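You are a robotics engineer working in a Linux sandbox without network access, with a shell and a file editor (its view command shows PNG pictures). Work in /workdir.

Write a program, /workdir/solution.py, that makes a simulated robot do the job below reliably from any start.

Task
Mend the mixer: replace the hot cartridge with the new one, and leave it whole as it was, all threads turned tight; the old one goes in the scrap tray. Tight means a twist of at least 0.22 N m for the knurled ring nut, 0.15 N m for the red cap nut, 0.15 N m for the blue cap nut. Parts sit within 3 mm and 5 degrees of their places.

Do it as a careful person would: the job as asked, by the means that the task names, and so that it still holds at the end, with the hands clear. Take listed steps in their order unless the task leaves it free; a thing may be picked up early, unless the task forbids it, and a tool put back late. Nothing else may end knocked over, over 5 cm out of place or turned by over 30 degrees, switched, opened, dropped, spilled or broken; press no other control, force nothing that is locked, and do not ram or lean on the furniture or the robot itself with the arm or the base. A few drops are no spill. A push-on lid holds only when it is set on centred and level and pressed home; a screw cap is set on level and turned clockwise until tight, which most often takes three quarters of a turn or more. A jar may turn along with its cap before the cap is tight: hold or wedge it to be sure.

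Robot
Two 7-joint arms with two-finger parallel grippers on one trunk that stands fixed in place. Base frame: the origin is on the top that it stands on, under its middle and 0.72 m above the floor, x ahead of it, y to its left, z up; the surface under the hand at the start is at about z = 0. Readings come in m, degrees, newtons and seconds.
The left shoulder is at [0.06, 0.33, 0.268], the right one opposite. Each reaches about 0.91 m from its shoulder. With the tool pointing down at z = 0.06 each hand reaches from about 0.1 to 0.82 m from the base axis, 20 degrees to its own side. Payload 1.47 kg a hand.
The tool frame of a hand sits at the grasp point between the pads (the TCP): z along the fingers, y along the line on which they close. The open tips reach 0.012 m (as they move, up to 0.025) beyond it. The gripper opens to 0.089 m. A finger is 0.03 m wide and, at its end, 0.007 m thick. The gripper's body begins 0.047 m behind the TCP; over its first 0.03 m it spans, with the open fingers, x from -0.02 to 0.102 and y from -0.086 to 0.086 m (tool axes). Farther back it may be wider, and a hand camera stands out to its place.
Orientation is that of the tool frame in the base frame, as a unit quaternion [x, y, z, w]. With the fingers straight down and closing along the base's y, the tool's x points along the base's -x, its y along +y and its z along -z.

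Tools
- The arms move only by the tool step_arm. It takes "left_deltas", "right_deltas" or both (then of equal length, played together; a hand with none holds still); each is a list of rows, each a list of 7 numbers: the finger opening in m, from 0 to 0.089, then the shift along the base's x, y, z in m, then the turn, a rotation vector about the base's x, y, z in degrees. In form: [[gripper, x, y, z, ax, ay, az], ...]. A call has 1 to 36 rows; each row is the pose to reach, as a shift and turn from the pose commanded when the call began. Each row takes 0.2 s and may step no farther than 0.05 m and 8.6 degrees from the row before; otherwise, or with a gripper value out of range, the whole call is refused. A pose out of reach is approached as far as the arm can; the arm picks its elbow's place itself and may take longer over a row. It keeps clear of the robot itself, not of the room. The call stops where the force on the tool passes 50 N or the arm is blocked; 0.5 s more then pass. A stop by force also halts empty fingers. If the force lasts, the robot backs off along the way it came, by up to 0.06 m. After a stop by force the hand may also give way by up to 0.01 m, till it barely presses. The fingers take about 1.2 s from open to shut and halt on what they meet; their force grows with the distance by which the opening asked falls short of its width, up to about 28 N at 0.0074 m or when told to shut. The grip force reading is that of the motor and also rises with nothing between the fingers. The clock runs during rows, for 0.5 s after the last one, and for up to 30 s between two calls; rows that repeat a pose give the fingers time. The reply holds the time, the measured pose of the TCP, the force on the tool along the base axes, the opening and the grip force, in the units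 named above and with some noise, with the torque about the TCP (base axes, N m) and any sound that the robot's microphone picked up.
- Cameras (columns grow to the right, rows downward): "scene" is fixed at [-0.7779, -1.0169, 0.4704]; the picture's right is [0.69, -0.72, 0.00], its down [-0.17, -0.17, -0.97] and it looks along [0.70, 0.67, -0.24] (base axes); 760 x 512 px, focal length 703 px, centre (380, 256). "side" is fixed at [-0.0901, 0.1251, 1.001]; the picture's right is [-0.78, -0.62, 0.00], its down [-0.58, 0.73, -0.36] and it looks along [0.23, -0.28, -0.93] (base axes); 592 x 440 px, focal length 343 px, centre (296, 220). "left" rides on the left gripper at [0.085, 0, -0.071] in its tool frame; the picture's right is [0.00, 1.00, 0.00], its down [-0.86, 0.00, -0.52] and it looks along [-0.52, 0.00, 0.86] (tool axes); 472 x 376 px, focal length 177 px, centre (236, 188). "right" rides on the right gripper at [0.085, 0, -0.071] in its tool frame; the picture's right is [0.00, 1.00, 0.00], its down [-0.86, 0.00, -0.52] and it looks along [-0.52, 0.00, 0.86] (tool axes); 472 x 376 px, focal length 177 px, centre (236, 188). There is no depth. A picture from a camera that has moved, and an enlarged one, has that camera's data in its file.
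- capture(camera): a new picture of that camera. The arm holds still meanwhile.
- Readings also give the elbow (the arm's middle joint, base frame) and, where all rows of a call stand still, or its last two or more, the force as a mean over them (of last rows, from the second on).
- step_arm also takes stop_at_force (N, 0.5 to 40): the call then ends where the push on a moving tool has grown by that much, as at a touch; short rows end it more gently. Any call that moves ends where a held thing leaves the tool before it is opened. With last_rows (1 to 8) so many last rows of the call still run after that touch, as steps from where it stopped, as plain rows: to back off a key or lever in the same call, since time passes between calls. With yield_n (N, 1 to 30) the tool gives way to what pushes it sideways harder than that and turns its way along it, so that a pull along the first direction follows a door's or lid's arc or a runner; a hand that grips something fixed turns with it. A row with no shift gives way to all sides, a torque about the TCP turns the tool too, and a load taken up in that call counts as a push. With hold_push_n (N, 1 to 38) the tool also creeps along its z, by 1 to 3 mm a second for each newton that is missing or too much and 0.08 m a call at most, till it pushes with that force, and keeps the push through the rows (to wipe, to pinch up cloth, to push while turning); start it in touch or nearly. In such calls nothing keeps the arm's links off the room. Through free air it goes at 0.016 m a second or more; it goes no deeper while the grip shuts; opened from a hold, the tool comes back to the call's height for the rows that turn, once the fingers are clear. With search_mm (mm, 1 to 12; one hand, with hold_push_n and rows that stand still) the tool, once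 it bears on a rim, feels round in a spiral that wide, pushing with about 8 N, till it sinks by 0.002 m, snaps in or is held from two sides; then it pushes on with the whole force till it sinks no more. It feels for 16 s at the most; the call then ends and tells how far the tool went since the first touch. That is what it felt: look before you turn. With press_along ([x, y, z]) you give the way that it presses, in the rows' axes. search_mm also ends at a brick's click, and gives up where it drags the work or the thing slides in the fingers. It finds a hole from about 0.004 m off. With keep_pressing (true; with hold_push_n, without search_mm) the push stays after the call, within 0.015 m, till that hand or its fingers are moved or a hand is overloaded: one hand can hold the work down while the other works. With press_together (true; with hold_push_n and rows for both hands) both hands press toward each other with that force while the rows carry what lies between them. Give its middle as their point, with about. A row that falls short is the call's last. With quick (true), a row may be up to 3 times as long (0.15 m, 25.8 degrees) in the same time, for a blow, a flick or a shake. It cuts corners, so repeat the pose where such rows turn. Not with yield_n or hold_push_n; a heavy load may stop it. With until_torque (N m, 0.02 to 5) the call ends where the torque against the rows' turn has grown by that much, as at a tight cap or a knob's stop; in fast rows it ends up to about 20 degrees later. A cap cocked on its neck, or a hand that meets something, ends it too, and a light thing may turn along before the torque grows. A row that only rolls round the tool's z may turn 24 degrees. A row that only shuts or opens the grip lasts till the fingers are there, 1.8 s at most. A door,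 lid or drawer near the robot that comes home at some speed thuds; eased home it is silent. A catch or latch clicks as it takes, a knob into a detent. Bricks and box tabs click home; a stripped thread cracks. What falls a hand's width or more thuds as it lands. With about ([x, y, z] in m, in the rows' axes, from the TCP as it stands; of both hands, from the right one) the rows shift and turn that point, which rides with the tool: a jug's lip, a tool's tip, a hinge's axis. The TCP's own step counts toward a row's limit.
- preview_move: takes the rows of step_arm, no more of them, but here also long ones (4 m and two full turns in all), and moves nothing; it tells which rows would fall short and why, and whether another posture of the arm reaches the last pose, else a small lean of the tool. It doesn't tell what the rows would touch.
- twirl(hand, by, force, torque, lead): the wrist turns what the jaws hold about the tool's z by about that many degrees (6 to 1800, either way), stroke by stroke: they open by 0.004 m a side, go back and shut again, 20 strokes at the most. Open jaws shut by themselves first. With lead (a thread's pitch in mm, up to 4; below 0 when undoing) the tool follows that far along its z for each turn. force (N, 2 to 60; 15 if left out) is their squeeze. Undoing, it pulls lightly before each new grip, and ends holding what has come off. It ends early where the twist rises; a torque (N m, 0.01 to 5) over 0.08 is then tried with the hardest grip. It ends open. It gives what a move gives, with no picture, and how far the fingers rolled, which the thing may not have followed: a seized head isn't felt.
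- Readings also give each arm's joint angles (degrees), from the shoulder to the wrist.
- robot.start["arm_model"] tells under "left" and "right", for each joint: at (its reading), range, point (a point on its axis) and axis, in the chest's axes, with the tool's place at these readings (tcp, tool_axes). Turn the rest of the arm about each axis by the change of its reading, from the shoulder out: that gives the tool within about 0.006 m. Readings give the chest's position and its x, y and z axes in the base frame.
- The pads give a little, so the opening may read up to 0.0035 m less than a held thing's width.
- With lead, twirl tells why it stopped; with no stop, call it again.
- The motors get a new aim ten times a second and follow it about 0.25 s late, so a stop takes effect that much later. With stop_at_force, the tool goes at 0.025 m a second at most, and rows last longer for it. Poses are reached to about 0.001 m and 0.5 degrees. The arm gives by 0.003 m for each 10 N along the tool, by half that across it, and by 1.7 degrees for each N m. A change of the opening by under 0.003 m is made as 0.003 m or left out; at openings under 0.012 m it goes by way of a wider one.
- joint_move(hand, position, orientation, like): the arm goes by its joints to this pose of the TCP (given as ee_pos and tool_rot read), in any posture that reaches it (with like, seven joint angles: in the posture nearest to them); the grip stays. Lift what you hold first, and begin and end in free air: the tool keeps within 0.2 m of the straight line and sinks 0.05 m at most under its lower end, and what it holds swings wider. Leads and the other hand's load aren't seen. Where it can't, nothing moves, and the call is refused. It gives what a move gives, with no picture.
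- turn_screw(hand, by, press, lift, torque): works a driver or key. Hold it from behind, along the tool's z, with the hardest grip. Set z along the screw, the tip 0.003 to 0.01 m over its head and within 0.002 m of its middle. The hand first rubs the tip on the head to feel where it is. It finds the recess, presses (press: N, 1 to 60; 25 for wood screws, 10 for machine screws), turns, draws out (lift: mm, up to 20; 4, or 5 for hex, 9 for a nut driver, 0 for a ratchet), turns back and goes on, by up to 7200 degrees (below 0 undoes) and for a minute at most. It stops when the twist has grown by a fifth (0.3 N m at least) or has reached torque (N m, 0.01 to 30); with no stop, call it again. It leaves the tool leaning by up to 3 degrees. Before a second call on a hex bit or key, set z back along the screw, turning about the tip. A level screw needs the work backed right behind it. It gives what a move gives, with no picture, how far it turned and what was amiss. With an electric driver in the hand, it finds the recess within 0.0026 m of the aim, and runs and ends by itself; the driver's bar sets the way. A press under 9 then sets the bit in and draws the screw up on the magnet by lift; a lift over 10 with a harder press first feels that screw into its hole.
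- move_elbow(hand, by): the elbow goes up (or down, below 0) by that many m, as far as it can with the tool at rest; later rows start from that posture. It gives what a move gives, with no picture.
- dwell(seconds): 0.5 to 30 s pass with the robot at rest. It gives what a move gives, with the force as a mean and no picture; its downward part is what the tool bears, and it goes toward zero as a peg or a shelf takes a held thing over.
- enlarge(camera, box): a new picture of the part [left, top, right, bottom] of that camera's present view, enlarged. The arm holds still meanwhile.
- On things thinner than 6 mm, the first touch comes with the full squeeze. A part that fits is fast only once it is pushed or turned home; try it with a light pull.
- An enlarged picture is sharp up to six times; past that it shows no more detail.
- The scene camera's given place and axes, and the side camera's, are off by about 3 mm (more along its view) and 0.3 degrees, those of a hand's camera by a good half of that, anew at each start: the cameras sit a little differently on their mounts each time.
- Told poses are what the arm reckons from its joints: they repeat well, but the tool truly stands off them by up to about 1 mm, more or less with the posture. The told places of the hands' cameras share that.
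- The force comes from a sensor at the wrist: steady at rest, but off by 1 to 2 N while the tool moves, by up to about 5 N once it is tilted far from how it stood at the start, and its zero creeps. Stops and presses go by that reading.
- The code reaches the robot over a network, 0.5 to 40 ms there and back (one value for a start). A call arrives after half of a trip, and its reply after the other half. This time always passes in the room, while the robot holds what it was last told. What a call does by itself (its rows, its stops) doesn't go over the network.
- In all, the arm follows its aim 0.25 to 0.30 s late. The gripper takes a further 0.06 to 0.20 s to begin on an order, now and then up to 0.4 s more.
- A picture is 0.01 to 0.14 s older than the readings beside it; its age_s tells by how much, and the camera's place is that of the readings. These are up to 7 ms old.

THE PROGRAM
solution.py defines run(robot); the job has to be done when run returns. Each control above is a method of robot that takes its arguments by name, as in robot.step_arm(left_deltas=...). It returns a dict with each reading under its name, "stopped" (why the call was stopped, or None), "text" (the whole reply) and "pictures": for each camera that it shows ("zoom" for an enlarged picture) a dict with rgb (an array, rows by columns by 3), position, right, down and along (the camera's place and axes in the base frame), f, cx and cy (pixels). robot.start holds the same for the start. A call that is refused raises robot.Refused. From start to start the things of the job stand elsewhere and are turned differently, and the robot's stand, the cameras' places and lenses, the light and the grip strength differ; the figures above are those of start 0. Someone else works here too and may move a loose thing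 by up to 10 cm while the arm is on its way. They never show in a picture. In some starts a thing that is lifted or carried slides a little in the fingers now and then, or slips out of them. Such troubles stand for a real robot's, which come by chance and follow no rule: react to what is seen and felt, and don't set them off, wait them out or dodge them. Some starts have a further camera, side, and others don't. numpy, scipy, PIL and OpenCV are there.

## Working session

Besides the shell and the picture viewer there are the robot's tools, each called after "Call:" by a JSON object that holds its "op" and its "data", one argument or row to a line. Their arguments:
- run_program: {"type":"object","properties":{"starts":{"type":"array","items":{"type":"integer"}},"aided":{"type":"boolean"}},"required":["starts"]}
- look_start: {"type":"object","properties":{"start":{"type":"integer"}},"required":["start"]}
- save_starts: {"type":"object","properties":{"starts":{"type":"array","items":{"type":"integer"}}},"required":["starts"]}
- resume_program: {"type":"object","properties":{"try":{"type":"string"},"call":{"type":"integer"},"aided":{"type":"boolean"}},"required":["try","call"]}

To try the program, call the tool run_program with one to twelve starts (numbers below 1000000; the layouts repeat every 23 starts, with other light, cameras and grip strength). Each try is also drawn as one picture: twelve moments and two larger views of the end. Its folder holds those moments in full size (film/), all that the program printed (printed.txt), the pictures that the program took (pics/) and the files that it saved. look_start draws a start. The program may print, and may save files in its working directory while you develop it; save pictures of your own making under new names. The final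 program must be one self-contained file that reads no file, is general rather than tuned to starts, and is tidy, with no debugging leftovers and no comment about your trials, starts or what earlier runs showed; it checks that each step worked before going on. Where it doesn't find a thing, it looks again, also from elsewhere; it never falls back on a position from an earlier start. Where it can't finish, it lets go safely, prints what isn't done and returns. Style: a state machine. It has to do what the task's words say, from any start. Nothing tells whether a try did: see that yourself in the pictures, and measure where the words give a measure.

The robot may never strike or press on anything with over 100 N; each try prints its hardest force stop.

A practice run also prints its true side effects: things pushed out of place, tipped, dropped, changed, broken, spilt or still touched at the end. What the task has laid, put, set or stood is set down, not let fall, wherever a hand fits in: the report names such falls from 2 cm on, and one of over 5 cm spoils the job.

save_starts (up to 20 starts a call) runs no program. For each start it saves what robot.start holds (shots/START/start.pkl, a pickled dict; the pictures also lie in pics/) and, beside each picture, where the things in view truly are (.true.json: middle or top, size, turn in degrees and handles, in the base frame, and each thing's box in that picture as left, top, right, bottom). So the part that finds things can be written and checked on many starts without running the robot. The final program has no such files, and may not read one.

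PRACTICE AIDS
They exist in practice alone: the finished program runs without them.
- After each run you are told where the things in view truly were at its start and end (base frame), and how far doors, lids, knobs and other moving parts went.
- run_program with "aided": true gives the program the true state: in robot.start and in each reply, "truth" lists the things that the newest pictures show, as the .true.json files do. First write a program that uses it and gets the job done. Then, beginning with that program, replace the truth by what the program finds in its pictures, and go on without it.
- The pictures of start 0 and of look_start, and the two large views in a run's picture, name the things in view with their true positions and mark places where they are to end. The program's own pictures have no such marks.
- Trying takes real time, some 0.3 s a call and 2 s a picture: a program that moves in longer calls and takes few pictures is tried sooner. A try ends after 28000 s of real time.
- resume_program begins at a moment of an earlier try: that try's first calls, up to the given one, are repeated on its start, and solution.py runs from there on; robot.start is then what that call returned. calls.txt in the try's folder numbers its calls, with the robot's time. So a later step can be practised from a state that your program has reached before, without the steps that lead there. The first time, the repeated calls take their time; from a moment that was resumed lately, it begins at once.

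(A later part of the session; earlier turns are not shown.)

```bash
cd /workdir && cat src/d_parts.py
```

```text
# ------------------------------------------------------------------------ the mixer and its parts


class Place(enum.Enum):
    SCREWED = "screwed on the valve"
    ON_VALVE = "on the valve"
    PROUD = "in the valve, but maybe not home"
    IN_HAND = "in the hand"
    ON_BENCH = "on the bench"
    IN_TRAY = "in the scrap tray"
    LOST = "lost from sight"


@dataclass(frozen=True)
class Reach:
    """How a hand gets at a part on a valve: leaning by tilt, from any side between two yaws."""
    tilt: float
    low: float
    high: float

    @property
    def middle(self):
        return (self.low + self.high) / 2


class Use(enum.IntEnum):
    """What a grip is good for, the best first."""
    FIT = enum.auto()       # putting the part on the valve
    STAND = enum.auto()     # standing it on its foot
    SHIFT = enum.auto()     # laying it where it is easier to get at
    FREE = enum.auto()      # the same, from a tight corner


@dataclass(frozen=True)
class Pick:
    """How a hand takes a part from the bench."""
    grip: Pose              # of the tool, in the part's frame
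    back: np.ndarray        # the way back from it
    slide: np.ndarray       # how the part is first drawn from under something
    width: float            # of the part between the fingers
    gape: float             # their opening on the way there
    use: Use

    @property
    def way(self):
        """The shifts of the tool that have to be clear."""
        return [self.back, self.back / 2] + [self.slide + self.back, self.slide] * bool(self.slide.any()) + [np.zeros(3)]


@dataclass(eq=False)
class Part:
    """A round part. Its own frame lies in the middle of its foot, with z along its axis."""
    name: str
    radius: float
    height: float
    seat: float             # the height of its foot when it is in place on the valve
    hold: float             # how far above its foot the fingers end when they hold it
    width: float            # its width there
    tight: float = 0.0      # the twist that its thread needs, in N m
    rod: float = 0.0        # how far a rod stands out from its axis, along its x
    over: float = 0.0       # the height that its foot must pass to come off the valve
    leeway: float = .008    # stopped higher than this over its seat, it has caught on an edge
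    place: Place = Place.ON_VALVE
    pose: Pose = None       # where it was last seen or put
    home: Pose = None       # where it sits in the whole mixer
    reach: Reach = None
    undone: float = 0.0     # how far it has been turned back from tight
    proud: float = 0.0      # how far over its seat it was felt to have stuck

    @property
    def middle(self):
        return self.pose.world(UP * self.height / 2)

    @property
    def loose(self):
        """Its pose when it lies on the valve without being screwed down."""
        return self.home.raised(THREAD_LENGTH if self.tight else self.proud)

    @property
    def lifted(self):
        """Its pose when it hangs just clear of the valve."""
        return self.home.raised(self.over + TRAVEL_ROOM - self.seat)

    @property
    def gape(self):
        """The opening with which the fingers pass round it."""
        return 2 * self.radius + .014

    @property
    def ease(self):
        """The opening with which they just clear it where they hold it."""
        return self.width + .009

    def grip(self, yaw, tilt):
        """The tool's pose in the part's frame."""
        return grip_pose(UP * (self.hold + FINGER_WIDTH / 2 * np.sin(np.radians(tilt))), yaw, tilt, self.width)

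    @property
    def steady(self):
        """How far it may lean when it is let go, and still settle on its foot."""
        return 30.0 if self.height < 2 * self.radius else 0.0

    @property
    def push_fit(self):
        return self.over == NECK_TOP

    @property
    def cupped(self):
        """Whether it looks alike both ways round, but for the mouth in its foot."""
        return bool(self.steady) and not self.rod

    def reversed(self, pose):
        """The same pose, end for end."""
        return pose.turned(pose.axes[:, 1] * 180, pose.world(UP * self.height / 2))

    def turning_grip(self, up, next_up, share, roll):
        """A grip for turning it from one side up to another: the hand lies between the two, by
        share, and the finger tips reach as deep as the bench lets them both before and after."""
        across = unit(np.cross(up, next_up))
        back = turn(across * np.degrees(np.arccos(up @ next_up)) * share) @ up
        axes = np.column_stack([np.cross(back, across), across, -back]) @ turn(UP * roll)
        floors = [self.hold if side[2] > .99 else TIP_ROOM + self.underside(side) for side in (up, next_up)]
        levels = floors + FINGER_WIDTH / 2 * np.abs(np.array([up, next_up]) @ axes[:, 0])
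        levels[1] += 2 * self.radius * max(0, -back @ next_up)
        tips = np.linalg.solve([up, next_up, across], vec(levels, 0))
        return Pose(tips + back * tip_reach(self.width), axes)

    def odd_grips(self, up):
        """All manner of grips, with their widths and costs, for lifting it with any side up from a tight corner."""
        sides = [side for side in (heading(bearing(up) + yaw) for yaw in range(0, 360, 15)) if abs(side @ up) < .55]
        holds = [(UP * z, 2 * self.radius if z < CARTRIDGE_BODY else self.width, side) for side in sides
                 for z in np.linspace(.005, self.height - .005, 2 + int(self.height / .025))]
        for sign in (-1, 1):
            holds += [(UP * self.height / 2, self.height, UP * sign)] * bool(abs(up[2]) < .7)
            holds += [(vec(x, 0, ROD_HEIGHT), 2 * ROD_RADIUS, vec(0, sign, 0)) for x in np.arange(.035, self.rod, .018)]
        for (middle, width, across), tilt, shift in product(holds, (0, -25, 25, -50, 50), (0, -.01, .01)):
            back = turn(across * tilt) @ unit(up - across * (up @ across))
            axes = np.column_stack([np.cross(back, across), across, -back])
            point = middle + axes[:, 0] * shift
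            corner = np.abs(up @ axes) @ vec(FINGER_WIDTH / 2, width / 2 + .01, 0)
            depth = min(.005, (point @ up - corner - self.underside(up) - LEAST_TIP_ROOM) / (back @ up))
            if depth > .002:
                cost = abs(shift) / 4 + (1 - back @ up) / 100 + abs(across @ up) / 100
                yield Pose(point + back * (tip_reach(width) - depth), axes), width, cost

    def underside(self, up):
        """The level of its lowest point, with some side up."""
        return min(0, up[2] * self.height) - self.radius * length(up[:2])

    def skin(self, pose):
        """Points all over its wall."""
        heights = np.linspace(0, self.height, 7)
        radii = np.where(heights < CARTRIDGE_BODY, self.radius, self.width / 2)
        return pose.world(np.array([UP * height + heading(yaw) * radius
                                    for height, radius in zip(heights, radii) for yaw in range(0, 360, 20)]))

    def balls(self, pose):
        inset = min(self.radius, self.height / 2)
        count = int(np.ceil((self.height - 2 * inset) / self.radius)) + 1
        balls = [(0, 0, z, self.radius + .002) for z in np.linspace(inset, self.height - inset, count)]
        balls += [(x, 0, self.height / 2, .005) for x in np.arange(self.rod, self.radius, -.008)]
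        balls = np.array(balls)
        return np.column_stack([pose.world(balls[:, :3]), balls[:, 3]])

    def solids(self, pose):
        solids = [Cylinder(pose.at, pose.world(UP * self.height), self.width / 2)]
        if self.height > CARTRIDGE_BODY:
            solids += [Cylinder(pose.at, pose.world(UP * top), radius)
                       for top, radius in ((CARTRIDGE_BODY, self.radius), (SEAL_TOP, SEAL_RADIUS))]
        if self.rod:
            solids.append(Cylinder(*pose.world(np.array([[0, 0, ROD_HEIGHT], [self.rod, 0, ROD_HEIGHT]])), ROD_RADIUS))
        return solids


@dataclass(frozen=True)
class Load:
    part: Part
    pose: Pose      # of the part, in the tool's frame
    width: float    # where the fingers hold it
    gape: float     # the opening that lets it go


def standing(foot, yaw=0.0):
    return Pose(foot, turn(UP * yaw))


def laid(part, floor, side, yaw, lean):
    """A part that leans over a point on a floor, with its top toward yaw and one side of it up."""
    axes = turn(UP * yaw) @ turn(vec(0, lean, 0)) @ turn(UP * (180 - bearing(side)))
    return Pose(floor - axes[:, 2] * (1, 1, 0) * part.height / 2 - UP * part.underside(axes[2]), axes)


def make_parts():
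    return (Part("red cap nut", .012, .016, .098, .002, .024, over=STEM_TOP, tight=.15, leeway=.003, place=Place.SCREWED),
            Part("lever", .014, .018, .080, .003, .028, over=STEM_TOP, rod=.058),
            Part("shroud", .023, .036, .044, .011, .046, over=STEM_TOP),
            Part("ring nut", .019, .026, .045, .004, .038, over=STEM_TOP, tight=.22, place=Place.SCREWED),
            Part("old cartridge", .01, .078, .030, .05, .008, over=NECK_TOP),
            Part("new cartridge", .01, .078, .030, .05, .008, over=NECK_TOP, leeway=.0255, place=Place.ON_BENCH))


THREAD_LENGTH = .004
TIP_ROOM, LEAST_TIP_ROOM = .004, .0028      # between the finger tips and the bench
CARTRIDGE_BODY, SEAL_TOP, SEAL_RADIUS, PUSH_FIT = .037, .047, .007, .022
VALVE_SPACING = .15
ROD_HEIGHT, ROD_RADIUS = .009, .0035
CAP_TOP, STEM_TOP, NECK_TOP, FLANGE_TOP = .114, .108, .059, .044
PLATE_SIZE = vec(.14, .28, .008)


def mixer_solids(mixer):
    """The fixed bulk of the mixer. Its frame lies under the hot valve, with -y toward the cold one."""
    middle, cold = -VALVE_SPACING / 2, mixer.world(vec(0, -VALVE_SPACING, 0))
    spout = mixer.world(np.array([[0, 0, .028], [.13, 0, .028], [.168, -.04, .028], [.168, -.1, .028],
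                                  [.14, -.128, .028], [.088, -.128, .028]]) + vec(0, middle, 0))
    return [box(mixer.world(vec(0, middle, 0)), PLATE_SIZE * (1, 1, 2), bearing(mixer.axes[:, 0])),
            post(mixer.at, .024, FLANGE_TOP), post(cold, .024, .08), post(cold, .0145, CAP_TOP),
            Cylinder(cold + UP * .089, cold + mixer.axes @ vec(-.058, 0, .089), .004),
            Cylinder(mixer.at + UP * .028, cold + UP * .028, .012),
            Cylinder(spout[0], spout[0] + mixer.axes[:, 0] * .055, .015),
            *(Cylinder(a, b, .011) for a, b in zip(spout, spout[1:]))]


def neck_solid(mixer):
    return post(mixer.at, .015, NECK_TOP)


TRAY_SIZE, TRAY_FLOOR = vec(.10, .13, .03), .004


def tray_solids(tray):
    """The tray's floor and walls. Its frame lies under its middle, with y along its length."""
    yaw, (wide, long, high) = bearing(tray.axes[:, 0]), TRAY_SIZE
    return [box(tray.at, (wide, long, 2 * TRAY_FLOOR), yaw),
            *(box(tray.world(vec(side * wide / 2, 0, 0)), (.008, long, 2 * high), yaw) for side in (-1, 1)),
            *(box(tray.world(vec(0, side * long / 2, 0)), (wide, .008, 2 * high), yaw) for side in (-1, 1))]


RACK_SIZE, CUP_PLACES, CUP_RADIUS, CUP_TOP = vec(.044, .148, .006), (-.05, 0, .05), .014, .018


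def rack_solids(rack):
    """The rack's base and cups. Its frame lies under its middle, with y along its length."""
    return [box(rack.at, RACK_SIZE * (1, 1, 2), bearing(rack.axes[:, 0])),
            *(post(rack.world(vec(0, y, 0)), CUP_RADIUS, CUP_TOP) for y in CUP_PLACES)]


def bench_limits(mixer):
    """Bounds that keep the arms over the bench and off the walls round it."""
    middle = mixer.world(vec(0, -VALVE_SPACING / 2, 0))
    return [Block([(middle + mixer.axes @ edge, -(mixer.axes @ edge))])
            for edge in (vec(.545, 0, 0), vec(0, .71, 0), vec(0, -.8, 0))]


LEAFLET_WIDTH, LEAFLET_DEPTH, LEAFLET_HEIGHT, LEAFLET_LEAN = .42, .195, .265, .144
LEAFLET_PROP, LEAFLET_FOOT = .30, .002


def leaflet_solids(foot, spare=.008):
    """The leaflet's panel and the prop behind it. The frame lies in the middle of its lower edge, with x toward its back."""
    face, back = unit(vec(-LEAFLET_HEIGHT, 0, LEAFLET_LEAN)), vec(1, 0, 0)
    shared = [(face * spare, face), (UP * (LEAFLET_HEIGHT + spare), UP)]
    solids = []
    for width, rear in ((LEAFLET_WIDTH, (-face * (spare + .004), -face)), (LEAFLET_PROP, (back * (LEAFLET_DEPTH + spare), back))):
        faces = shared + [rear] + [(vec(0, side * (width / 2 + spare), 0), vec(0, side, 0)) for side in (-1, 1)]
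        solids.append(Block([(foot.world(point), foot.axes @ normal) for point, normal in faces]))
    return solids
```

```bash
cd /workdir && cat src/e_vision.py src/f_eyes.py
```

```text
# ------------------------------------------------------------------------- pictures and shapes

FAINT_EDGE = .04    # an edge of this strength counts half
SURE = .42          # a match that scores more is taken for the thing
CERTAIN = .6        # with more than this, it is no use to look for a better one


def ramp(value, none, full):
    return np.clip((value - none) / (full - none), 0, 1)


def colour_maps(tone):
    """How much each pixel looks like each material. Its tone is the log of its colour over a grey."""
    red, blue, light = tone[..., 0] - tone[..., 1], tone[..., 2] - tone[..., 1], tone.max(axis=-1)
    warm, purple = red - blue, red + blue
    grey = ramp(np.hypot(red, blue), .17, .1)
    return {"red": ramp(purple, .3, .5) * ramp(red, .2, .4),
            "blue": ramp(warm, -.25, -.55),
            "brass": ramp(purple, -.15, -.4) * ramp(red, 0, .1),
            "green": ramp(purple, -.1, -.2) * ramp(red, .1, 0),
            "orange": ramp(red, .38, .48) * ramp(np.abs(purple - .25), .4, .25),
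            "wood": ramp(warm, .1, .18) * ramp(red, .55, .4) * ramp(np.abs(purple - .1), .3, .2),
            "chrome": grey * ramp(light, -1.4, -.9),
            "white": grey * ramp(light, -.7, -.35),
            "slate": grey * ramp(light, -.2, -.5),
            "lit": ramp(light, -.75, -.45),
            "dark": ramp(light, -.4, -.8)}


def line(start, end, count=6):
    return np.linspace(vec(start), vec(end), count + 1)


def circle(middle, radius, count=24):
    angles = np.linspace(0, 2 * np.pi, count + 1)
    return middle + radius * np.column_stack([np.cos(angles), np.sin(angles), 0 * angles])


def rectangle(size, height):
    corners = np.array([(1, 1, 0), (-1, 1, 0), (-1, -1, 0), (1, -1, 0), (1, 1, 0)]) * vec(size[:2], 0) / 2 + UP * height
    return np.vstack([line(a, b)[:-1] for a, b in zip(corners, corners[1:])] + [corners[:1]])


def grid(reach, step):
    """Level shifts, step apart, that cover a square."""
    ticks = np.arange(-round(reach / step), round(reach / step) + 1) * step
    return np.array([(x, y, 0) for x in ticks for y in ticks])


def in_sight(points, eye, solids, far=.08):
    """Which points have none of the solids in front of them."""
    rays = points[:, None] + unit(eye - points)[:, None] * np.linspace(0, far ** .5, 14)[:, None] ** 2
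    return np.min([solid.distance(rays).min(axis=1) for solid in solids] + [np.ones(len(points))], axis=0) > -.0004


class Marks:
    """What a thing looks like in its own frame: strokes along its edges, and points of known colours.

    Those that its own solids hide from the eye are left out.
    """

    def __init__(self, edges, patches, eye=UP, solids=()):
        strokes = np.vstack([np.stack([edge[:-1], edge[1:]], axis=1) for edge in edges])
        self.strokes = strokes[in_sight(strokes.mean(axis=1), eye, solids)]
        self.patches = {}
        for colour, points in patches:
            points = points[in_sight(points, eye, solids)]
            if len(points):
                self.patches[colour] = np.vstack([self.patches.get(colour, points[:0]), points])


class Picture:
    def __init__(self, shot, grey, offset):
        lens = np.array([[shot["f"], 0, shot["cx"] - .5], [0, shot["f"], shot["cy"] - .5], [0, 0, 1]])
        self.view = lens @ np.array([shot["right"], shot["down"], shot["along"]])
        self.eye, self.focal_length = vec(shot["position"]) + offset, shot["f"]
        self.tone = np.log(cv2.GaussianBlur(np.float32(shot["rgb"]), (0, 0), .7) / np.float32(grey) + .03)
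        self.colours, self.edge_maps = colour_maps(self.tone), {}

    def project(self, points):
        rays = np.float32((points - self.eye) @ self.view.T)
        return rays[..., :2] / np.maximum(rays[..., 2:], 1e-3)

    def sample(self, image, points):
        """The values of an image at a table of points; 0 outside it."""
        return cv2.remap(image, self.project(points), None, cv2.INTER_LINEAR)

    def edges(self, blur):
        """For each pixel a vector as long as its edge is clear (up to 1), at twice that edge's angle."""
        blur = 2 ** (round(2 * np.log2(max(blur, .7))) / 2)
        if blur not in self.edge_maps:
            down, right = np.gradient(cv2.GaussianBlur(self.tone, (0, 0), blur) * np.float32(blur), axis=(0, 1))
            xx, yy, xy = ((a * b).mean(axis=-1) for a, b in ((right, right), (down, down), (right, down)))
            nearby = cv2.dilate(xx + yy, np.ones((2 * round(1.5 * blur) + 1,) * 2))
            self.edge_maps[blur] = np.dstack([yy - xx, -2 * xy]) / (nearby + FAINT_EDGE ** 2)[..., None]
        return self.edge_maps[blur]

    def clarity(self, strokes, pose, shifts, step):
        """How clearly, up to 1, each stroke is seen as an edge at each shift; and its share of their length."""
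        strokes = pose.world(strokes)
        right, down = np.diff(self.project(strokes), axis=1)[:, 0].T
        lengths = np.hypot(right, down) + 1e-6
        wanted = np.column_stack([right ** 2 - down ** 2, 2 * right * down]) / lengths[:, None] ** 2
        blur = step / 2 * self.focal_length / length(pose.at - self.eye)
        seen = self.sample(self.edges(blur), strokes.mean(axis=1) + shifts[:, None])
        return np.einsum("snk,nk->sn", seen, wanted), lengths / lengths.sum()

    def match(self, marks, pose, shifts, step):
        """How well, from 0 to 1, both the edges and the colours of a thing are seen at each shift."""
        edges = np.dot(*self.clarity(marks.strokes, pose, shifts, step))
        colours = [self.sample(self.colours[colour], pose.world(points) + shifts[:, None]).mean(axis=1)
                   for colour, points in marks.patches.items()] or [.3]
        return np.sqrt(np.maximum(edges, .01) * np.exp(np.log(np.maximum(colours, .01)).mean(axis=0)))

    def shows_ring(self, pose, radius):
        """How clearly the greater part of a round edge is seen."""
        rings = [Marks([circle(np.zeros(3), radius + error, 36)], []).strokes for error in (-.0003, 0, .0003)]
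        return max(np.median(self.clarity(ring, pose, grid(.0005, .0005), .0005)[0], axis=1).max() for ring in rings)


@dataclass(frozen=True)
class Sighting:
    score: float
    pose: Pose

    @property
    def sure(self):
        """Its pose, if there is no doubt about it."""
        return self.pose if self.score > SURE else None


def best_of(sightings):
    return max(sightings, key=lambda sighting: sighting.score, default=Sighting(0.0, None))


def fit(pictures, shape, poses, reach, step):
    """The best match of a shape within reach of any of the poses. shape(eye, up) gives its marks."""
    shifts, sightings = grid(reach, step), []
    for pose in poses:
        scores = [picture.match(shape(pose.local(picture.eye), pose.axes[2]), pose, shifts, step) for picture in pictures]
        scores = np.linalg.norm(scores, ord=4, axis=0)
        sightings.append(Sighting(scores.max(), pose.moved(shifts[scores.argmax()])))
    return best_of(sightings)


def refine(pictures, shape, pose, step, radius=None, pivot=np.zeros(3)):
    """Makes a match finer and finer. A thing that reaches out to a radius is also turned."""
    while True:
        yaws = np.degrees(step / radius) * np.arange(-2, 3) if radius else [0]
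        sighting = fit(pictures, shape, [pose.turned(UP * yaw, pose.world(pivot)) for yaw in yaws], 2 * step, step)
        pose, step = sighting.pose, step / 2
        if step < .00015:
            return sighting


@dataclass(frozen=True)
class Look:
    bands: list                 # (top, radius, colour), from the foot up
    holes: tuple = (0, 0)       # the radii of the holes in its foot and its top
    inner: tuple = ()           # the radius and the height of a hole that is seen through its open foot

    @property
    def colour(self):
        return self.bands[-1][2]


LOOKS = {
    "red cap nut": Look([(.0145, .012, "red")], (.0044, 0)),
    "lever": Look([(.0175, .014, "chrome")], (.0045, .0045)),
    "shroud": Look([(.0325, .023, "chrome")], (.0195, .0047), (.0056, .033)),
    "ring nut": Look([(.0255, .019, "brass")], (.0158, .0077), (.0083, .023)),
    "old cartridge": Look([(.008, .01, None), (.037, .01, "green"), (.047, .007, None), (.078, .004, "green")]),
    "new cartridge": Look([(.008, .01, "red"), (.037, .01, "brass"), (.047, .007, "red"), (.078, .004, "brass")]),
}


def rod_lines(part, eye, offsets):
    """Lines along a lever's rod, so far from its axis as the eye sees it."""
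    across = unit(np.cross(vec(1, 0, 0), eye - UP * ROD_HEIGHT))
    return [line((part.radius + .003, 0, ROD_HEIGHT), (part.rod, 0, ROD_HEIGHT), 10) + across * offset
            for offset in offsets]


def rod_shape(lever, eye, up):
    """A chrome rod shows streaks of light along its length."""
    lines = rod_lines(lever, eye, np.linspace(-.0025, .0025, 5))
    return Marks(lines, [("chrome", lines[2])])


def hole_rims(part, eye):
    """The rims of the holes that the eye sees, all drawn on the end that faces it."""
    look, from_top = LOOKS[part.name], int(eye[2] > 0)
    if abs(unit(eye)[2]) < .3 or not look.holes[from_top]:
        return []
    rims = [circle(UP * part.height * from_top, look.holes[from_top])]
    if look.inner and not from_top:
        radius, height = look.inner
        rims.append(eye + (circle(UP * height, radius) - eye) * eye[2] / (eye[2] - height))
    return [rim for rim in rims if length(rim[:, :2]).max() < look.holes[from_top] + .0001]


def part_shape(part, eye, up):
    """Upright sides of chrome and upright ends of brass mirror the bench, so their colour is not looked for."""
    look = LOOKS[part.name]
    edges, patches, solids, bottom, toward, stands = [], [], [], 0.0, bearing(eye), abs(up[2]) > .7
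    for top, radius, colour in look.bands:
        solids.append(Cylinder(UP * bottom, UP * top, radius))
        mirror = colour == "chrome" and stands
        for height, outward, hole in zip((bottom, top), (-1, 1), look.holes):
            if not mirror or outward * up[2] > 0:
                edges.append(circle(UP * height, radius))
            if outward * unit(eye)[2] > .3 and (stands or colour not in ("chrome", "brass")):
                rings = [(hole + radius) / 2] + [ring for ring in (.25 * radius, .8 * radius) if ring > hole]
                patches += [(colour, circle(UP * height, ring, 8)) for ring in rings]
                if part.cupped and outward == 1 and up[2] > .7:
                    patches.append(("lit", circle(UP * height, rings[0] if hole else rings[1], 8)))
        if not mirror:
            side = line(UP * bottom, UP * top)
            edges += [side + heading(toward + angle) * radius for angle in (-90, 90)]
            if length(unit(eye)[:2]) > .35:
                patches += [(shade, side[1:-1] + heading(toward + angle) * radius) for angle in (-25, 0, 25)
                            for shade in ((colour, "lit") if colour == "chrome" else (colour,))]
        bottom = top
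    for rim in hole_rims(part, eye):
        edges.append(rim)
        if stands and np.ptp(rim[:, 0]) < part.radius:
            patches.append(("dark", (rim[::6] + 2 * rim[1:].mean(axis=0)) / 3))
    if part.rod:
        edges += rod_lines(part, eye, (-.0025, .0025))
        patches += [(shade, rod_lines(part, eye, [0])[0] + UP * ROD_RADIUS / 2) for shade in ("chrome", "lit")]
    return Marks(edges, [patch for patch in patches if patch[0]], eye, solids)


def mixer_shape(eye, up):
    caps = [vec(0, y, CAP_TOP - .002) for y in (0, -VALVE_SPACING)]
    middle = vec(0, -VALVE_SPACING / 2, 0)
    return Marks([middle + rectangle(PLATE_SIZE, PLATE_SIZE[2])] + [circle(cap - UP * .003, .012, 12) for cap in caps],
                 [("red", circle(caps[0], .006, 6)), ("blue", circle(caps[1], .006, 6)),
                  ("white", middle + rectangle(PLATE_SIZE - .03, PLATE_SIZE[2]))])


def tray_shape(eye, up):
    rim = TRAY_SIZE[2]
    beyond = eye + (rectangle(TRAY_SIZE + .012, rim) - eye) * eye[2] / (eye[2] - rim)
    return Marks([rectangle(TRAY_SIZE - .003, rim), rectangle(TRAY_SIZE - .007, 0)],
                 [("orange", rectangle(TRAY_SIZE - .014, rim)), ("wood", beyond)],
                 eye, [box(UP * rim / 2, TRAY_SIZE - (.007, .007, 0))])


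def rack_shape(eye, up):
    cups = [circle(vec(0, y, CUP_TOP), CUP_RADIUS - .001, 12) for y in CUP_PLACES]
    return Marks([rectangle(RACK_SIZE, RACK_SIZE[2])] + cups,
                 [("slate", rectangle(RACK_SIZE - .014, RACK_SIZE[2])), ("wood", rectangle(RACK_SIZE + .03, 0))])


def leaflet_shape(eye, up):
    half, slope = vec(0, LEAFLET_WIDTH / 2, 0), vec(LEAFLET_LEAN, 0, LEAFLET_HEIGHT) / 2
    front = line(-half, half, 20)
    ends = [line(half * side, half * side + slope, 12) for side in (-1, 1)]
    beside = [line(half * side, half * side + slope * (1, 1, side * eye[1] < half[1]), 20) for side in (-1.06, 1.06)]
    return Marks([front] + 2 * ends,
                 [("white", points * (1, .95, 1)) for points in ends + [front + slope * .08]]
                 + [("wood", points) for points in beside + [front - vec(.012, 0, 0)]])


def resting_poses(part, floor):
    """The ways in which a part can rest on a floor, with its middle over a point."""
    yaws = range(0, 360, 10 if part.rod else 15)
    if part.rod:
        return [standing(floor, yaw) for yaw in yaws]
    upturned = [part.reversed(standing(floor))] if part.cupped else []
    return [standing(floor)] + upturned + [laid(part, floor, vec(1, 0, 0), yaw, 90) for yaw in yaws]


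# -------------------------------------------------------------------------------------- the eyes

PALM = np.s_[-31:-4, 150:320]   # where a hand's camera sees the grey of its own gripper
TILE = .04
END_ON = .55                    # the least cosine at which the end of a part is seen well
MOUTH = .26                     # a ring that is clearer than this is the mouth in its foot


class Eyes:
    """Finds things in the pictures of the hands' cameras."""

    def __init__(self, rig):
        self.rig = rig
        self.greys, self.overviews = {}, {}
        self.offsets = {hand: np.zeros(3) for hand in SIDE}     # of a camera from its told place, in the tool's axes
        self.floors = {}                                        # the poses and sizes of low, flat things
        self.doubts = []                                        # parts, and places where the fingers missed them
        self.gauge = None                                       # the tool's axes when it last saw the valve

    def picture(self, arm, shot):
        return Picture(shot, self.greys[arm.hand], arm.pose.axes @ self.offsets[arm.hand])

    def close_up(self, arm, point, reach):
        """An enlarged picture of what lies within reach of a point."""
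        overview, tool = self.overviews[arm.hand]
        point, size = tool.world(arm.pose.local(point)), np.array(overview.tone.shape[1::-1])
        span = overview.project(point + np.vstack([np.eye(3), -np.eye(3)]) * reach)
        half = size * min(.5, (np.ptp(span, axis=0) / size).max() / 2)
        middle = np.clip(span.mean(axis=0), half, size - half)
        reply = self.rig.call("enlarge", camera=arm.hand, box=[round(x) for x in vec(middle - half, middle + half)])
        return self.picture(arm, reply["pictures"]["zoom"])

    def survey(self):
        """Where the mixer, the tray, the leaflet and the rack stand, seen from high above."""
        for hand, arm in self.rig.arms.items():
            shot = self.rig.call("capture", camera=hand)["pictures"][hand]
            self.greys.setdefault(hand, np.median(shot["rgb"][PALM], axis=(0, 1)))
            self.overviews[hand] = self.picture(arm, shot), arm.pose
        mixer = self.find(mixer_shape, range(-30, 31, 6), .008, .15, vec(0, -VALVE_SPACING / 2, 0))
        tray = self.find(tray_shape, range(0, 180, 12), .01, .085)
        leaflet = self.find(leaflet_shape, range(-48, 49, 4), .012, .25)
        rack = self.find(rack_shape, range(0, 180, 10), .008, .09)
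        self.floors = {"plate": (mixer and mixer.moved(mixer.axes[:, 1] * -VALVE_SPACING / 2), PLATE_SIZE),
                       "tray": (tray, vec(TRAY_SIZE[:2], TRAY_FLOOR)), "rack": (rack, RACK_SIZE),
                       "leaflet": (leaflet and leaflet.moved(leaflet.axes[:, 0] * LEAFLET_DEPTH / 2),
                                   vec(LEAFLET_DEPTH, LEAFLET_WIDTH, LEAFLET_FOOT))}
        return mixer, tray, leaflet, rack

    def find(self, shape, yaws, step, radius, middle=np.zeros(3)):
        """The pose of a big thing anywhere on the bench, or None."""
        poses = [standing(vec(.24, y, 0), yaw) for y in (-.42, 0, .42) for yaw in yaws]
        rough = fit([overview for overview, _ in self.overviews.values()], shape, poses, .22, step).pose
        pictures = [self.close_up(arm, rough.world(middle), radius + .03) for arm in self.rig.arms.values()]
        return refine(pictures, shape, rough, step, radius, middle).sure

    def mixer(self, arm, rough, cap):
        """The mixer's pose from near by: its yaw by the whole, its place by the cap on the hot valve."""
        middle = vec(0, -VALVE_SPACING / 2, 0)
        whole = refine([self.close_up(arm, rough.world(middle), .17)], mixer_shape, rough, .004, .15, middle).pose
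        picture = self.close_up(arm, whole.world(UP * CAP_TOP), .04)
        found = refine([picture], partial(part_shape, cap), whole.raised(cap.seat), .003).sure
        self.gauge = arm.pose.axes
        return found and found.raised(-cap.seat)

    def correct(self, arm, error):
        """Takes into account how far the valve truly is from where the arm's camera showed it."""
        self.offsets[arm.hand] = self.offsets[arm.hand] + error @ self.gauge

    def tray(self, arm, rough):
        picture = self.close_up(arm, rough.at, .2)
        rough = fit([picture], tray_shape, [rough.turned(UP * yaw, rough.at) for yaw in range(0, 180, 12)], .12, .01).pose
        tray = refine([picture], tray_shape, rough, .008, .085).sure
        self.floors["tray"] = tray, self.floors["tray"][1]
        return tray

    def in_tray(self, part, arm, tray):
        """Whether enough of a part's colour is seen inside the tray."""
        picture, shifts = self.close_up(arm, tray.at, .1), grid(TRAY_SIZE[1] / 2, .001)
        inside = tray.world(shifts[np.abs(shifts[:, 0]) < TRAY_SIZE[0] / 2] + UP * TRAY_SIZE[2] / 2)
        return picture.sample(picture.colours[LOOKS[part.name].colour], inside[None]).sum() > 250

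    def floor(self, point):
        """The point under a point on which a part would rest there."""
        tops = [size[2] for pose, size in self.floors.values()
                if pose and np.all(np.abs(pose.local(point))[:2] < size[:2] / 2 + .005)]
        return vec(point[:2], max(tops, default=0))

    def part_picture(self, part, arm, middle):
        return self.close_up(arm, middle, max(part.height / 2, part.rod, part.radius) + .025)

    def locate(self, part, arm, point):
        """The best sighting of a part that rests with its middle near a point."""
        middle, shape, floor = UP * part.height / 2, partial(part_shape, part), self.floor(point)
        picture = self.part_picture(part, arm, floor + middle)
        rough = [fit([picture], shape, [pose], TILE / 2, .0025) for pose in resting_poses(part, floor)]
        upright = [sighting for sighting in rough if not part.rod and abs(sighting.pose.axes[2, 2]) > .7]
        sightings = []
        for sighting in upright + sorted(rough[len(upright):], key=lambda sighting: -sighting.score)[:4]:
            pose, ray = sighting.pose, picture.eye - sighting.pose.world(middle)
            pose = pose.moved(ray / ray[2] * (self.floor(pose.world(middle)) - floor)[2])
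            radius = part.rod or (max(part.height / 2, part.radius) if abs(pose.axes[2, 2]) < .7 else None)
            sightings.append(refine([picture], shape, pose, .002, radius, middle))
        best = best_of(Sighting(sighting.score * self.credit(part, sighting.pose, picture.eye), sighting.pose)
                       for sighting in sightings)
        return Sighting(best.score, self.right_way_round(part, picture, best.pose)) if part.cupped else best

    def right_way_round(self, part, picture, pose):
        """Tells the ends of a cupped part apart by the mouth in its foot. In doubt, it points as it did."""
        middle, lies = UP * part.height / 2, abs(pose.axes[2, 2]) < .7
        poses = [refine([picture], partial(part_shape, part), end, .001, part.radius * lies, middle).pose
                 for end in (pose, part.reversed(pose))]
        toward = unit(picture.eye - pose.world(middle))
        foot_first, top_first = sorted(poses, key=lambda end: end.axes[:, 2] @ toward)
        expected = top_first.axes[:, 2] @ part.pose.axes[:, 2]
        if top_first.axes[:, 2] @ toward < END_ON:
            return top_first if expected > 0 else foot_first
        mouth = picture.shows_ring(foot_first, LOOKS[part.name].holes[0])
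        return foot_first if mouth > MOUTH + .08 * expected else top_first

    def end_on(self, part, arm):
        """The pose of a cupped part, the right way round, from a look at one of its ends."""
        seen = self.right_way_round(part, self.part_picture(part, arm, part.middle), part.pose)
        return part.pose if seen.axes[:, 2] @ part.pose.axes[:, 2] > 0 else part.reversed(part.pose)

    def credit(self, part, pose, eye):
        """How far a sighting is to be believed: a part is not seen behind or inside anything, and
        less so where the fingers have missed it."""
        middle, solids = pose.world(UP * part.height / 2), self.screens("mixer", "neck", "leaflet", "rack", "robot's feet")
        depth = -min(solid.distance(part.skin(pose)).min() for solid in self.screens("mixer", "neck", "rack"))
        misses = sum(other is part and length((point - middle)[:2]) < .025 for other, point in self.doubts)
        return in_sight(middle[None], eye, solids, .15)[0] * ramp(depth, .012, .003) * .88 ** misses

    def screens(self, *names):
        return [solid for name in names for solid in self.rig.solids[name]]

    def still_there(self, part, arm):
        """Whether a part is where it was last seen, as far as the fingers let the camera see it."""
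        picture = self.part_picture(part, arm, part.middle)
        sighting = refine([picture], partial(part_shape, part), part.pose, .003)
        return sighting.score > SURE * .6 and sighting.pose.apart(part.pose) < .008

    def spot(self, part, arm, point, reach):
        """The best sighting of a part within reach of a point."""
        picture, shape = self.close_up(arm, point * (1, 1, 0), reach), partial(part_shape, part)
        colour, tiles = picture.colours[LOOKS[part.name].colour], grid(reach, TILE) + vec(point[:2], part.radius)
        tiles = tiles[in_sight(tiles, picture.eye, self.screens("leaflet", "walls"), .3)]
        tiles = tiles[picture.sample(colour, tiles[:, None] + grid(TILE, .002)).max(axis=1) > .7]
        rough = [fit([picture], shape, resting_poses(part, self.floor(tile)), TILE / 2, .004) for tile in tiles]
        tried, best = [], best_of([])
        for sighting in sorted(rough, key=lambda sighting: -sighting.score):
            middle = sighting.pose.world(UP * part.height / 2)
            if sighting.score < SURE / 6 or len(tried) == 5 or best.score > CERTAIN:
                break
            apart = all(length((middle - other)[:2]) > TILE / 2 for other in tried)
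            if apart and in_sight(middle[None], picture.eye, self.screens("mixer", "neck"), .15)[0]:
                tried.append(middle)
                best = best_of([best, self.locate(part, arm, middle)])
        return best

    def rod_yaw(self, lever, arm):
        """The way that the rod of the lever on the valve points, or None."""
        picture = self.close_up(arm, lever.home.world(vec(lever.rod / 2, 0, ROD_HEIGHT)), .05)
        shape = partial(rod_shape, lever)
        poses = [lever.home.turned(UP * yaw, lever.home.at) for yaw in range(-40, 41, 2)]
        pose = refine([picture], shape, fit([picture], shape, poses, .002, .001).pose, .0006, lever.rod / 2,
                      vec(lever.rod * .7, 0, 0)).sure
        return pose and bearing(pose.axes[:, 0])

    def bare_spots(self):
        """The places where the bench was seen to be bare."""
        spots = np.array([(x, y, 0) for x in np.arange(.16, .44, .02) for y in np.arange(-.6, .6, .02)])
        bare = [overview.sample(overview.colours["wood"], spots[:, None] + grid(.02, .004)).mean(axis=1)
                for overview, _ in self.overviews.values()]
        return spots[np.max(bare, axis=0) > .9]
```

```bash
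cd /workdir && sed -n 1,400p src/g_mender.py
```

```text
# ---------------------------------------------------------------------------- the state machine

SAFE_HEIGHT = .40
UNSEEN = [Block([(UP * .3, UP), (vec(.15, 0, 0), vec(-1, 0, 0))]),
          *(Block([(edge, -edge)]) for edge in (vec(.61, 0, 0), vec(0, .56, 0), vec(0, -.65, 0)))]
BEHIND, ASIDE = vec(-160, 25, 0, 70, 0, 85), vec(-20, -30, 0, 110, 0, 100)     # joints 1 to 6 of an idle arm
HOVER = .05
ELBOW_ROOM = .04        # kept free round a part that is set aside
THREAD_TURN, MOST_TURN = 1260, 2880     # degrees that take a nut off its thread, as a rule and at the most
MOST_SETBACKS, MOST_STEPS = 16, 160     # in one job, and in all


class State(enum.Enum):
    SURVEY = enum.auto()
    NEXT_JOB = enum.auto()
    GAUGE = enum.auto()
    UNSCREW = enum.auto()
    LIFT_OFF = enum.auto()
    SET_DOWN = enum.auto()
    SCRAP = enum.auto()
    PICK_UP = enum.auto()
    MAKE_ROOM = enum.auto()
    FIT = enum.auto()
    SEAT = enum.auto()
    TIGHTEN = enum.auto()
    ALIGN = enum.auto()
    SEARCH = enum.auto()
    RECOVER = enum.auto()
    WITHDRAW = enum.auto()
    DONE = enum.auto()


class Goal(enum.Enum):
    READY = "stand ready"
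    GAUGED = "feel for"
    ASIDE = "take off"
    SCRAPPED = "scrap"
    MOVED = "clear away"
    FITTED = "fit"
    ALIGNED = "straighten"


def ready_pose(arm):
    """High over the bench, with a view of the half on the arm's side."""
    return Pose(vec(.25, -.25 * SIDE[arm.hand], SAFE_HEIGHT), attitude(0))


class Mender:
    """Works through a list of jobs. Each state is the method of that name and tells the next state."""

    def __init__(self, robot):
        self.rig = Rig(robot)
        self.eyes = Eyes(self.rig)
        self.parts = cap, lever, shroud, ring_nut, old, new = make_parts()
        self.jobs = [(Goal.READY, new), (Goal.GAUGED, cap),
                     *((Goal.ASIDE, part) for part in (cap, lever, shroud, ring_nut)), (Goal.SCRAPPED, old),
                     *((Goal.FITTED, part) for part in (new, ring_nut, shroud, lever)),
                     (Goal.ALIGNED, lever), (Goal.FITTED, cap), (Goal.ALIGNED, lever)]
        self.worker = self.arm = self.rig.arms["right"]    # the arm for the valves, and the one now at work
        self.mixer = self.tray = self.work_zone = None
        self.setbacks = self.steps = 0
        self.vacated = []       # where parts have been picked up in this job

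    def run(self):
        state = State.SURVEY
        while state is not State.DONE:
            try:
                state = getattr(self, state.name.lower())()
            except Setback as setback:
                print(f"{state.name}: {setback}")
                self.setbacks += 1
                state = State.DONE if state is State.WITHDRAW else State.RECOVER
        for goal, part in self.jobs:
            print(f"Not done: {goal.value} the {part.name}, which is {part.place.value}.")
        if not self.jobs:
            print("The mixer is mended.")

    @property
    def goal(self):
        return self.jobs[0][0]

    @property
    def part(self):
        return self.jobs[0][1]

    def note(self, part, place, pose=None):
        """Keeps track of where a part is, and of the room that it takes up there."""
        part.place, part.pose = place, pose or part.pose
        self.rig.solids[part.name] = [] if place in (Place.IN_HAND, Place.LOST) else part.solids(part.pose)

    def note_left_on_valve(self, part):
        """A cartridge may have stuck on its way, and a nut that was to come off may still hang on its thread."""
        if part.push_fit:
            self.note(part, Place.PROUD, part.home.raised(PUSH_FIT))
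        else:
            self.note(part, Place.SCREWED if part.tight and self.goal is Goal.ASIDE else Place.ON_VALVE, part.loose)

    def place_mixer(self, mixer):
        self.mixer = mixer
        self.rig.solids.update(mixer=mixer_solids(mixer), neck=[neck_solid(mixer)], walls=bench_limits(mixer))
        for part in self.parts:
            part.home = mixer.carrying(standing(UP * part.seat, 180 if part.rod else 0))
        for part in self.parts[:-1]:
            self.note(part, part.place, part.home)

    def job_done(self):
        self.jobs.pop(0)
        self.setbacks, self.vacated = 0, []
        for arm in self.rig.arms.values():
            arm.shunned.clear()
        return State.NEXT_JOB

    # States

    def survey(self):
        for arm in self.rig.arms.values():
            arm.go(Pose(vec(arm.aim.at[:2], SAFE_HEIGHT), arm.aim.axes))
        self.rig.solids["unseen"] = UNSEEN
        for arm in self.rig.arms.values():
            arm.travel(ready_pose(arm).moved(vec(.03, .05 * SIDE[arm.hand], 0) * self.setbacks))
            arm.stowed = False
        mixer, self.tray, leaflet, rack = self.eyes.survey()
        if not (mixer and self.tray and leaflet):
            raise Setback("the mixer, the tray and the leaflet are not all to be seen")
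        self.rig.solids.update(unseen=[], tray=tray_solids(self.tray), leaflet=leaflet_solids(leaflet),
                               rack=rack_solids(rack) if rack else [])
        self.place_mixer(mixer)
        cap, new, middle = self.parts[0], self.parts[-1], mixer.world(vec(0, -VALVE_SPACING / 2, 0))
        near, self.worker = sorted(self.rig.arms.values(), key=lambda arm: length(shoulder(arm.hand) - middle))
        pose = best_of(self.eyes.spot(new, arm, arm.aim.at, .4) for arm in (near, self.worker)).sure
        self.note(new, Place.ON_BENCH if pose else Place.LOST, pose or standing(vec(.25, middle[1], 0)))
        self.engage(self.worker)
        self.go_and_view(mixer.world(UP * CAP_TOP), .2)
        mixer = self.eyes.mixer(self.worker, mixer, cap)
        if not mixer:
            raise self.unseen("hot valve")
        self.place_mixer(mixer)
        self.plan_work()
        return State.NEXT_JOB

    def next_job(self):
        self.steps += 1
        if not self.jobs or self.steps > MOST_STEPS:
            return State.WITHDRAW
        goal, part = self.jobs[0]
        if part.place is Place.LOST:
            return State.SEARCH
        if part.place is Place.ON_BENCH:
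            settled = goal is Goal.ASIDE or goal is Goal.READY and self.stands_ready(part)
            return self.job_done() if settled else State.PICK_UP
        if part.place is Place.IN_HAND:
            return State.SCRAP if goal is Goal.SCRAPPED else State.SET_DOWN
        if part.place is Place.IN_TRAY:
            return self.job_done()
        if part.place is Place.PROUD:
            return State.SEAT
        if goal is Goal.GAUGED:
            return State.GAUGE
        if goal is Goal.ALIGNED:
            return State.ALIGN
        if goal is Goal.FITTED and part.tight and part.place is Place.ON_VALVE:
            return State.TIGHTEN
        return State.UNSCREW if part.place is Place.SCREWED else State.LIFT_OFF

    def gauge(self):
        """Finds the valve by touch, which is finer than by sight, and corrects the camera by that."""
        cap, arm = self.part, self.worker
        self.come_to_valve(cap)
        self.feel_axis(cap)
        arm.let_go(cap.ease)
        self.back_off(cap)
        error = (cap.home.at - self.mixer.at) * (1, 1, 0)
        self.eyes.correct(arm, error)
        self.place_mixer(self.mixer.moved(error))
        self.plan_work()
        return self.job_done()

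    def unscrew(self):
        part, reach = self.part, self.part.reach
        self.come_to_valve(part)
        if not part.undone:
            self.feel_axis(part)
        if part.undone > MOST_TURN:
            raise Setback(f"the {part.name} does not come off its thread")
        for _ in range(int(np.ceil(max(150, THREAD_TURN - part.undone) / (reach.high - reach.low)))):
            self.regrip(part, reach.low)
            self.turn(part, reach.high)
            part.undone += reach.high - reach.low
        return State.LIFT_OFF

    def lift_off(self):
        part, arm = self.part, self.worker
        self.come_to_valve(part)
        self.regrip(part, part.reach.middle, part.loose)
        start, rise = arm.aim, part.lifted.at - part.loose.at
        if part.place is Place.SCREWED and arm.glide(start.raised(.006), .002, stop_at_force=6):
            arm.let_go(part.ease)
            return State.UNSCREW
        arm.load = Load(part, start.inverse().carrying(part.loose), part.width, part.gape)
        part.proud = 0.0
        self.note(part, Place.IN_HAND)
        if not arm.work(UP * .005, lambda gain, push: gain > .002 and push < 3):
            arm.let_go(part.ease)
            self.note_left_on_valve(part)
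            raise Setback(f"the {part.name} sits fast")
        arm.go(start.moved(rise), .008)
        return State.NEXT_JOB

    def set_down(self):
        part = self.part
        self.park()
        self.look_at(part)
        return self.job_done() if self.goal is Goal.MOVED else State.NEXT_JOB

    def scrap(self):
        part, arm = self.part, self.arm
        self.go_and_view(self.tray.at, .3)
        tray = self.eyes.tray(arm, self.tray)
        if not tray:
            raise self.unseen("tray")
        self.tray, self.rig.solids["tray"] = tray, tray_solids(tray)
        side = arm.load.pose.inverse().axes[:, 0] * (1, 1, 0)
        beds = [laid(part, self.tray.world(UP * TRAY_FLOOR) - heading(yaw) * shift, side, yaw, lean)
                for lean in (75, 68, 60, 52, 45, 0) for yaw in range(0, 360, 15) for shift in (0, .007, .014)]
        beds = [bed for bed in beds if np.all(np.abs(self.tray.local(bed.at))[:2] < TRAY_SIZE[:2] / 2 - .02)]
        best = arm.easiest([self.way_down(arm, bed) for bed in beds], arm.load.width + .009,
                           costs=np.array([bed.axes[2, 2] / 40 for bed in beds]))
        if best is None:
            return State.SET_DOWN
        self.put(beds[best])
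        self.note(part, Place.IN_TRAY, beds[best])
        arm.go(arm.aim.raised(HOVER + TRAY_SIZE[2]))
        self.go_and_view(tray.at, .22)
        if not self.eyes.in_tray(part, arm, tray):
            self.note(part, Place.LOST)
            raise self.unseen(part.name)
        return State.NEXT_JOB

    def pick_up(self):
        part = self.part
        arm = self.picker(part)
        if not arm:
            return State.MAKE_ROOM
        self.engage(arm)
        self.look_at(part)
        pick = self.plan_pick(part, arm, part.pose)
        if not pick:
            return State.NEXT_JOB
        pose = part.pose.carrying(pick.grip)
        arm.set_grip(pick.gape)
        with arm.attempt(pose):
            arm.travel(pose.moved(pick.back))
            if not self.eyes.still_there(part, arm):
                self.eyes.doubts.append((part, part.middle))
                raise Setback(f"the {part.name} is not where it was seen")
            if arm.feel_toward(pose, force=5) > .003:
                raise Setback(f"the fingers met something on their way to the {part.name}")
            arm.set_grip(0)
            if not arm.holds(pick.width):
                self.eyes.doubts.append((part, part.middle))
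                raise Setback(f"the fingers did not close on the {part.name}")
        arm.load = Load(part, pick.grip.inverse(), pick.width, pick.gape)
        self.eyes.doubts.clear()
        self.vacated.append(part.middle * (1, 1, 0))
        self.note(part, Place.IN_HAND)
        if pick.slide.any():
            arm.go(pose.moved(pick.slide), .004)
        arm.go(pose.moved(pick.slide + pick.back), .01)
        return State.FIT if self.goal is Goal.FITTED and pick.use is Use.FIT else State.NEXT_JOB

    def make_room(self):
        """Has a neighbour that keeps the hands from a part cleared away."""
        part = self.part
        for other in self.neighbours(part):
            solids = self.rig.solids.pop(other.name)
            helps = self.picker(part)
            self.rig.solids[other.name] = solids
            if helps and self.picker(other):
                self.jobs.insert(0, (Goal.MOVED, other))
                return State.NEXT_JOB
        for arm in self.rig.arms.values():
            arm.shunned.clear()
        self.note(part, Place.LOST)
        raise Setback(f"neither hand gets at the {part.name}")

    def fit(self):
        part, arm = self.part, self.worker
        grip = part.grip(part.reach.middle, part.reach.tilt)
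        arm.load = Load(part, grip.inverse(), part.width, part.gape)
        seated = part.loose.carrying(grip)
        arm.travel(part.lifted.carrying(grip))
        for _ in range(4):
            if arm.feel_toward(seated.raised(-.003)) < .003 + part.leeway:
                break
            arm.play([(arm.aim, 0)] * 2, hold_push_n=8, search_mm=4, press_along=(-UP).tolist())
            seated = Pose(vec(arm.pose.at[:2], seated.at[2]), seated.axes)
        else:
            arm.go(Pose(vec(arm.aim.at[:2], part.lifted.carrying(grip).at[2]), arm.aim.axes), .008)
            raise Setback(f"the {part.name} does not go onto its seat")
        if not part.tight:
            self.press_down(seated, 6)
        arm.let_go(part.ease)
        self.note(part, Place.PROUD if part.push_fit else Place.ON_VALVE, part.home)
        if part.tight:
            return State.TIGHTEN
        self.back_off(part)
        return State.SEAT if part.push_fit else self.job_done()

    def seat(self):
        """Pushes on the stem of a cartridge with the shut fingers, and feels that it is down at its height."""
        part, arm = self.part, self.worker
        self.engage(arm)
        home = part.home.carrying(grip_pose(UP * part.height, part.reach.middle, part.reach.tilt, 0))
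        hover = home.raised(PUSH_FIT + TRAVEL_ROOM)
        arm.travel(hover)
        arm.set_grip(0)
        there = arm.feel_toward(home.raised(-.007)) > .003
        seated = there and self.press_down(home, 25)
        part.proud = 0.0 if seated or not there else arm.pose.at[2] - home.at[2]
        self.note(part, Place.ON_VALVE if there else Place.LOST, part.loose)
        arm.go(hover)
        arm.set_grip(part.ease)
        if not seated:
            raise Setback(f"the {part.name} is not home in the valve")
        return self.job_done() if self.goal is Goal.FITTED else State.LIFT_OFF

    def tighten(self):
        part = self.part
        self.come_to_valve(part)
        part.undone = min(part.undone, THREAD_TURN)
        tight = self.screw_home(part)
        self.worker.let_go(part.ease)
        self.note(part, Place.SCREWED)
        self.back_off(part)
        if not tight or part.undone > .6 * THREAD_TURN:
            part.undone = THREAD_TURN
            raise Setback(f"the {part.name} has not run home on its thread")
        part.undone = 0.0
        return self.job_done()

    def align(self):
        lever, cap = self.part, self.parts[0]
        for attempt in range(5):
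            self.go_and_view(lever.home.world(vec(lever.rod / 3, 0, ROD_HEIGHT)), .2)
            yaw = self.eyes.rod_yaw(lever, self.worker)
            if yaw is None:
                raise self.unseen("rod of the lever")
            askew = wrap(yaw - bearing(lever.home.axes[:, 0]))
            if abs(askew) < (3.5 if cap.place is Place.SCREWED else 2):
                if attempt and cap.place is Place.SCREWED:
                    self.note(cap, Place.ON_VALVE)
                    self.jobs.append((Goal.FITTED, cap))
                return self.job_done()
            self.come_to_valve(lever)
            self.regrip(lever, lever.reach.middle)
            self.turn(lever, lever.reach.middle - np.clip(askew, -15, 15))
            self.worker.let_go(lever.ease)
            self.back_off(lever)
        raise Setback("the lever does not stay straight")

    def search(self):
        """Looks for a lost part: near where it was last, and then all over the bench."""
        part = self.part
        last = vec(part.pose.at[:2], 0)
        near = [last + heading(yaw) * shift for shift in (0, .15) for yaw in range(0, 360 if shift else 1, 90)]
        far = [self.mixer.world(vec(x, y - VALVE_SPACING / 2, 0)) for x in (0, .22, .44) for y in np.linspace(-.54, .54, 5)]
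        far.sort(key=lambda point: length(point - last))
        for points, arm in product((near, far), (self.arm, self.arm.other)):
            self.engage(arm)
            best = best_of([])
            for point in points:
                if best.score < CERTAIN:
                    best = best_of([best, self.look_for(part, point, .16)])
            if best.sure:
                self.note(part, self.place_of(best.pose), best.pose)
                for other in self.neighbours(part):
                    self.note(other, other.place, self.look_for(other, other.middle, .08).sure)
                return State.NEXT_JOB
        if not self.eyes.doubts:
            self.setbacks = MOST_SETBACKS
        self.eyes.doubts.clear()
        raise Setback(f"the {part.name} is nowhere to be seen")

    def recover(self):
        arm = self.arm
        if self.work_zone is None:
            return State.SURVEY if self.setbacks <= 2 else State.DONE
        if arm.load and not arm.holds(arm.load.width):
            part, last = arm.load.part, arm.pose.carrying(arm.load.pose)
            arm.let_go(arm.load.gape)
            self.note(part, Place.LOST, last)
            if length((last.at - part.home.at)[:2]) < .006:
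                self.note_left_on_valve(part)
        elif not arm.load:
            arm.set_grip(max(arm.grip, self.part.gape))
        if self.setbacks > MOST_SETBACKS:
            return State.WITHDRAW
        self.rise(arm)
        return State.NEXT_JOB
```

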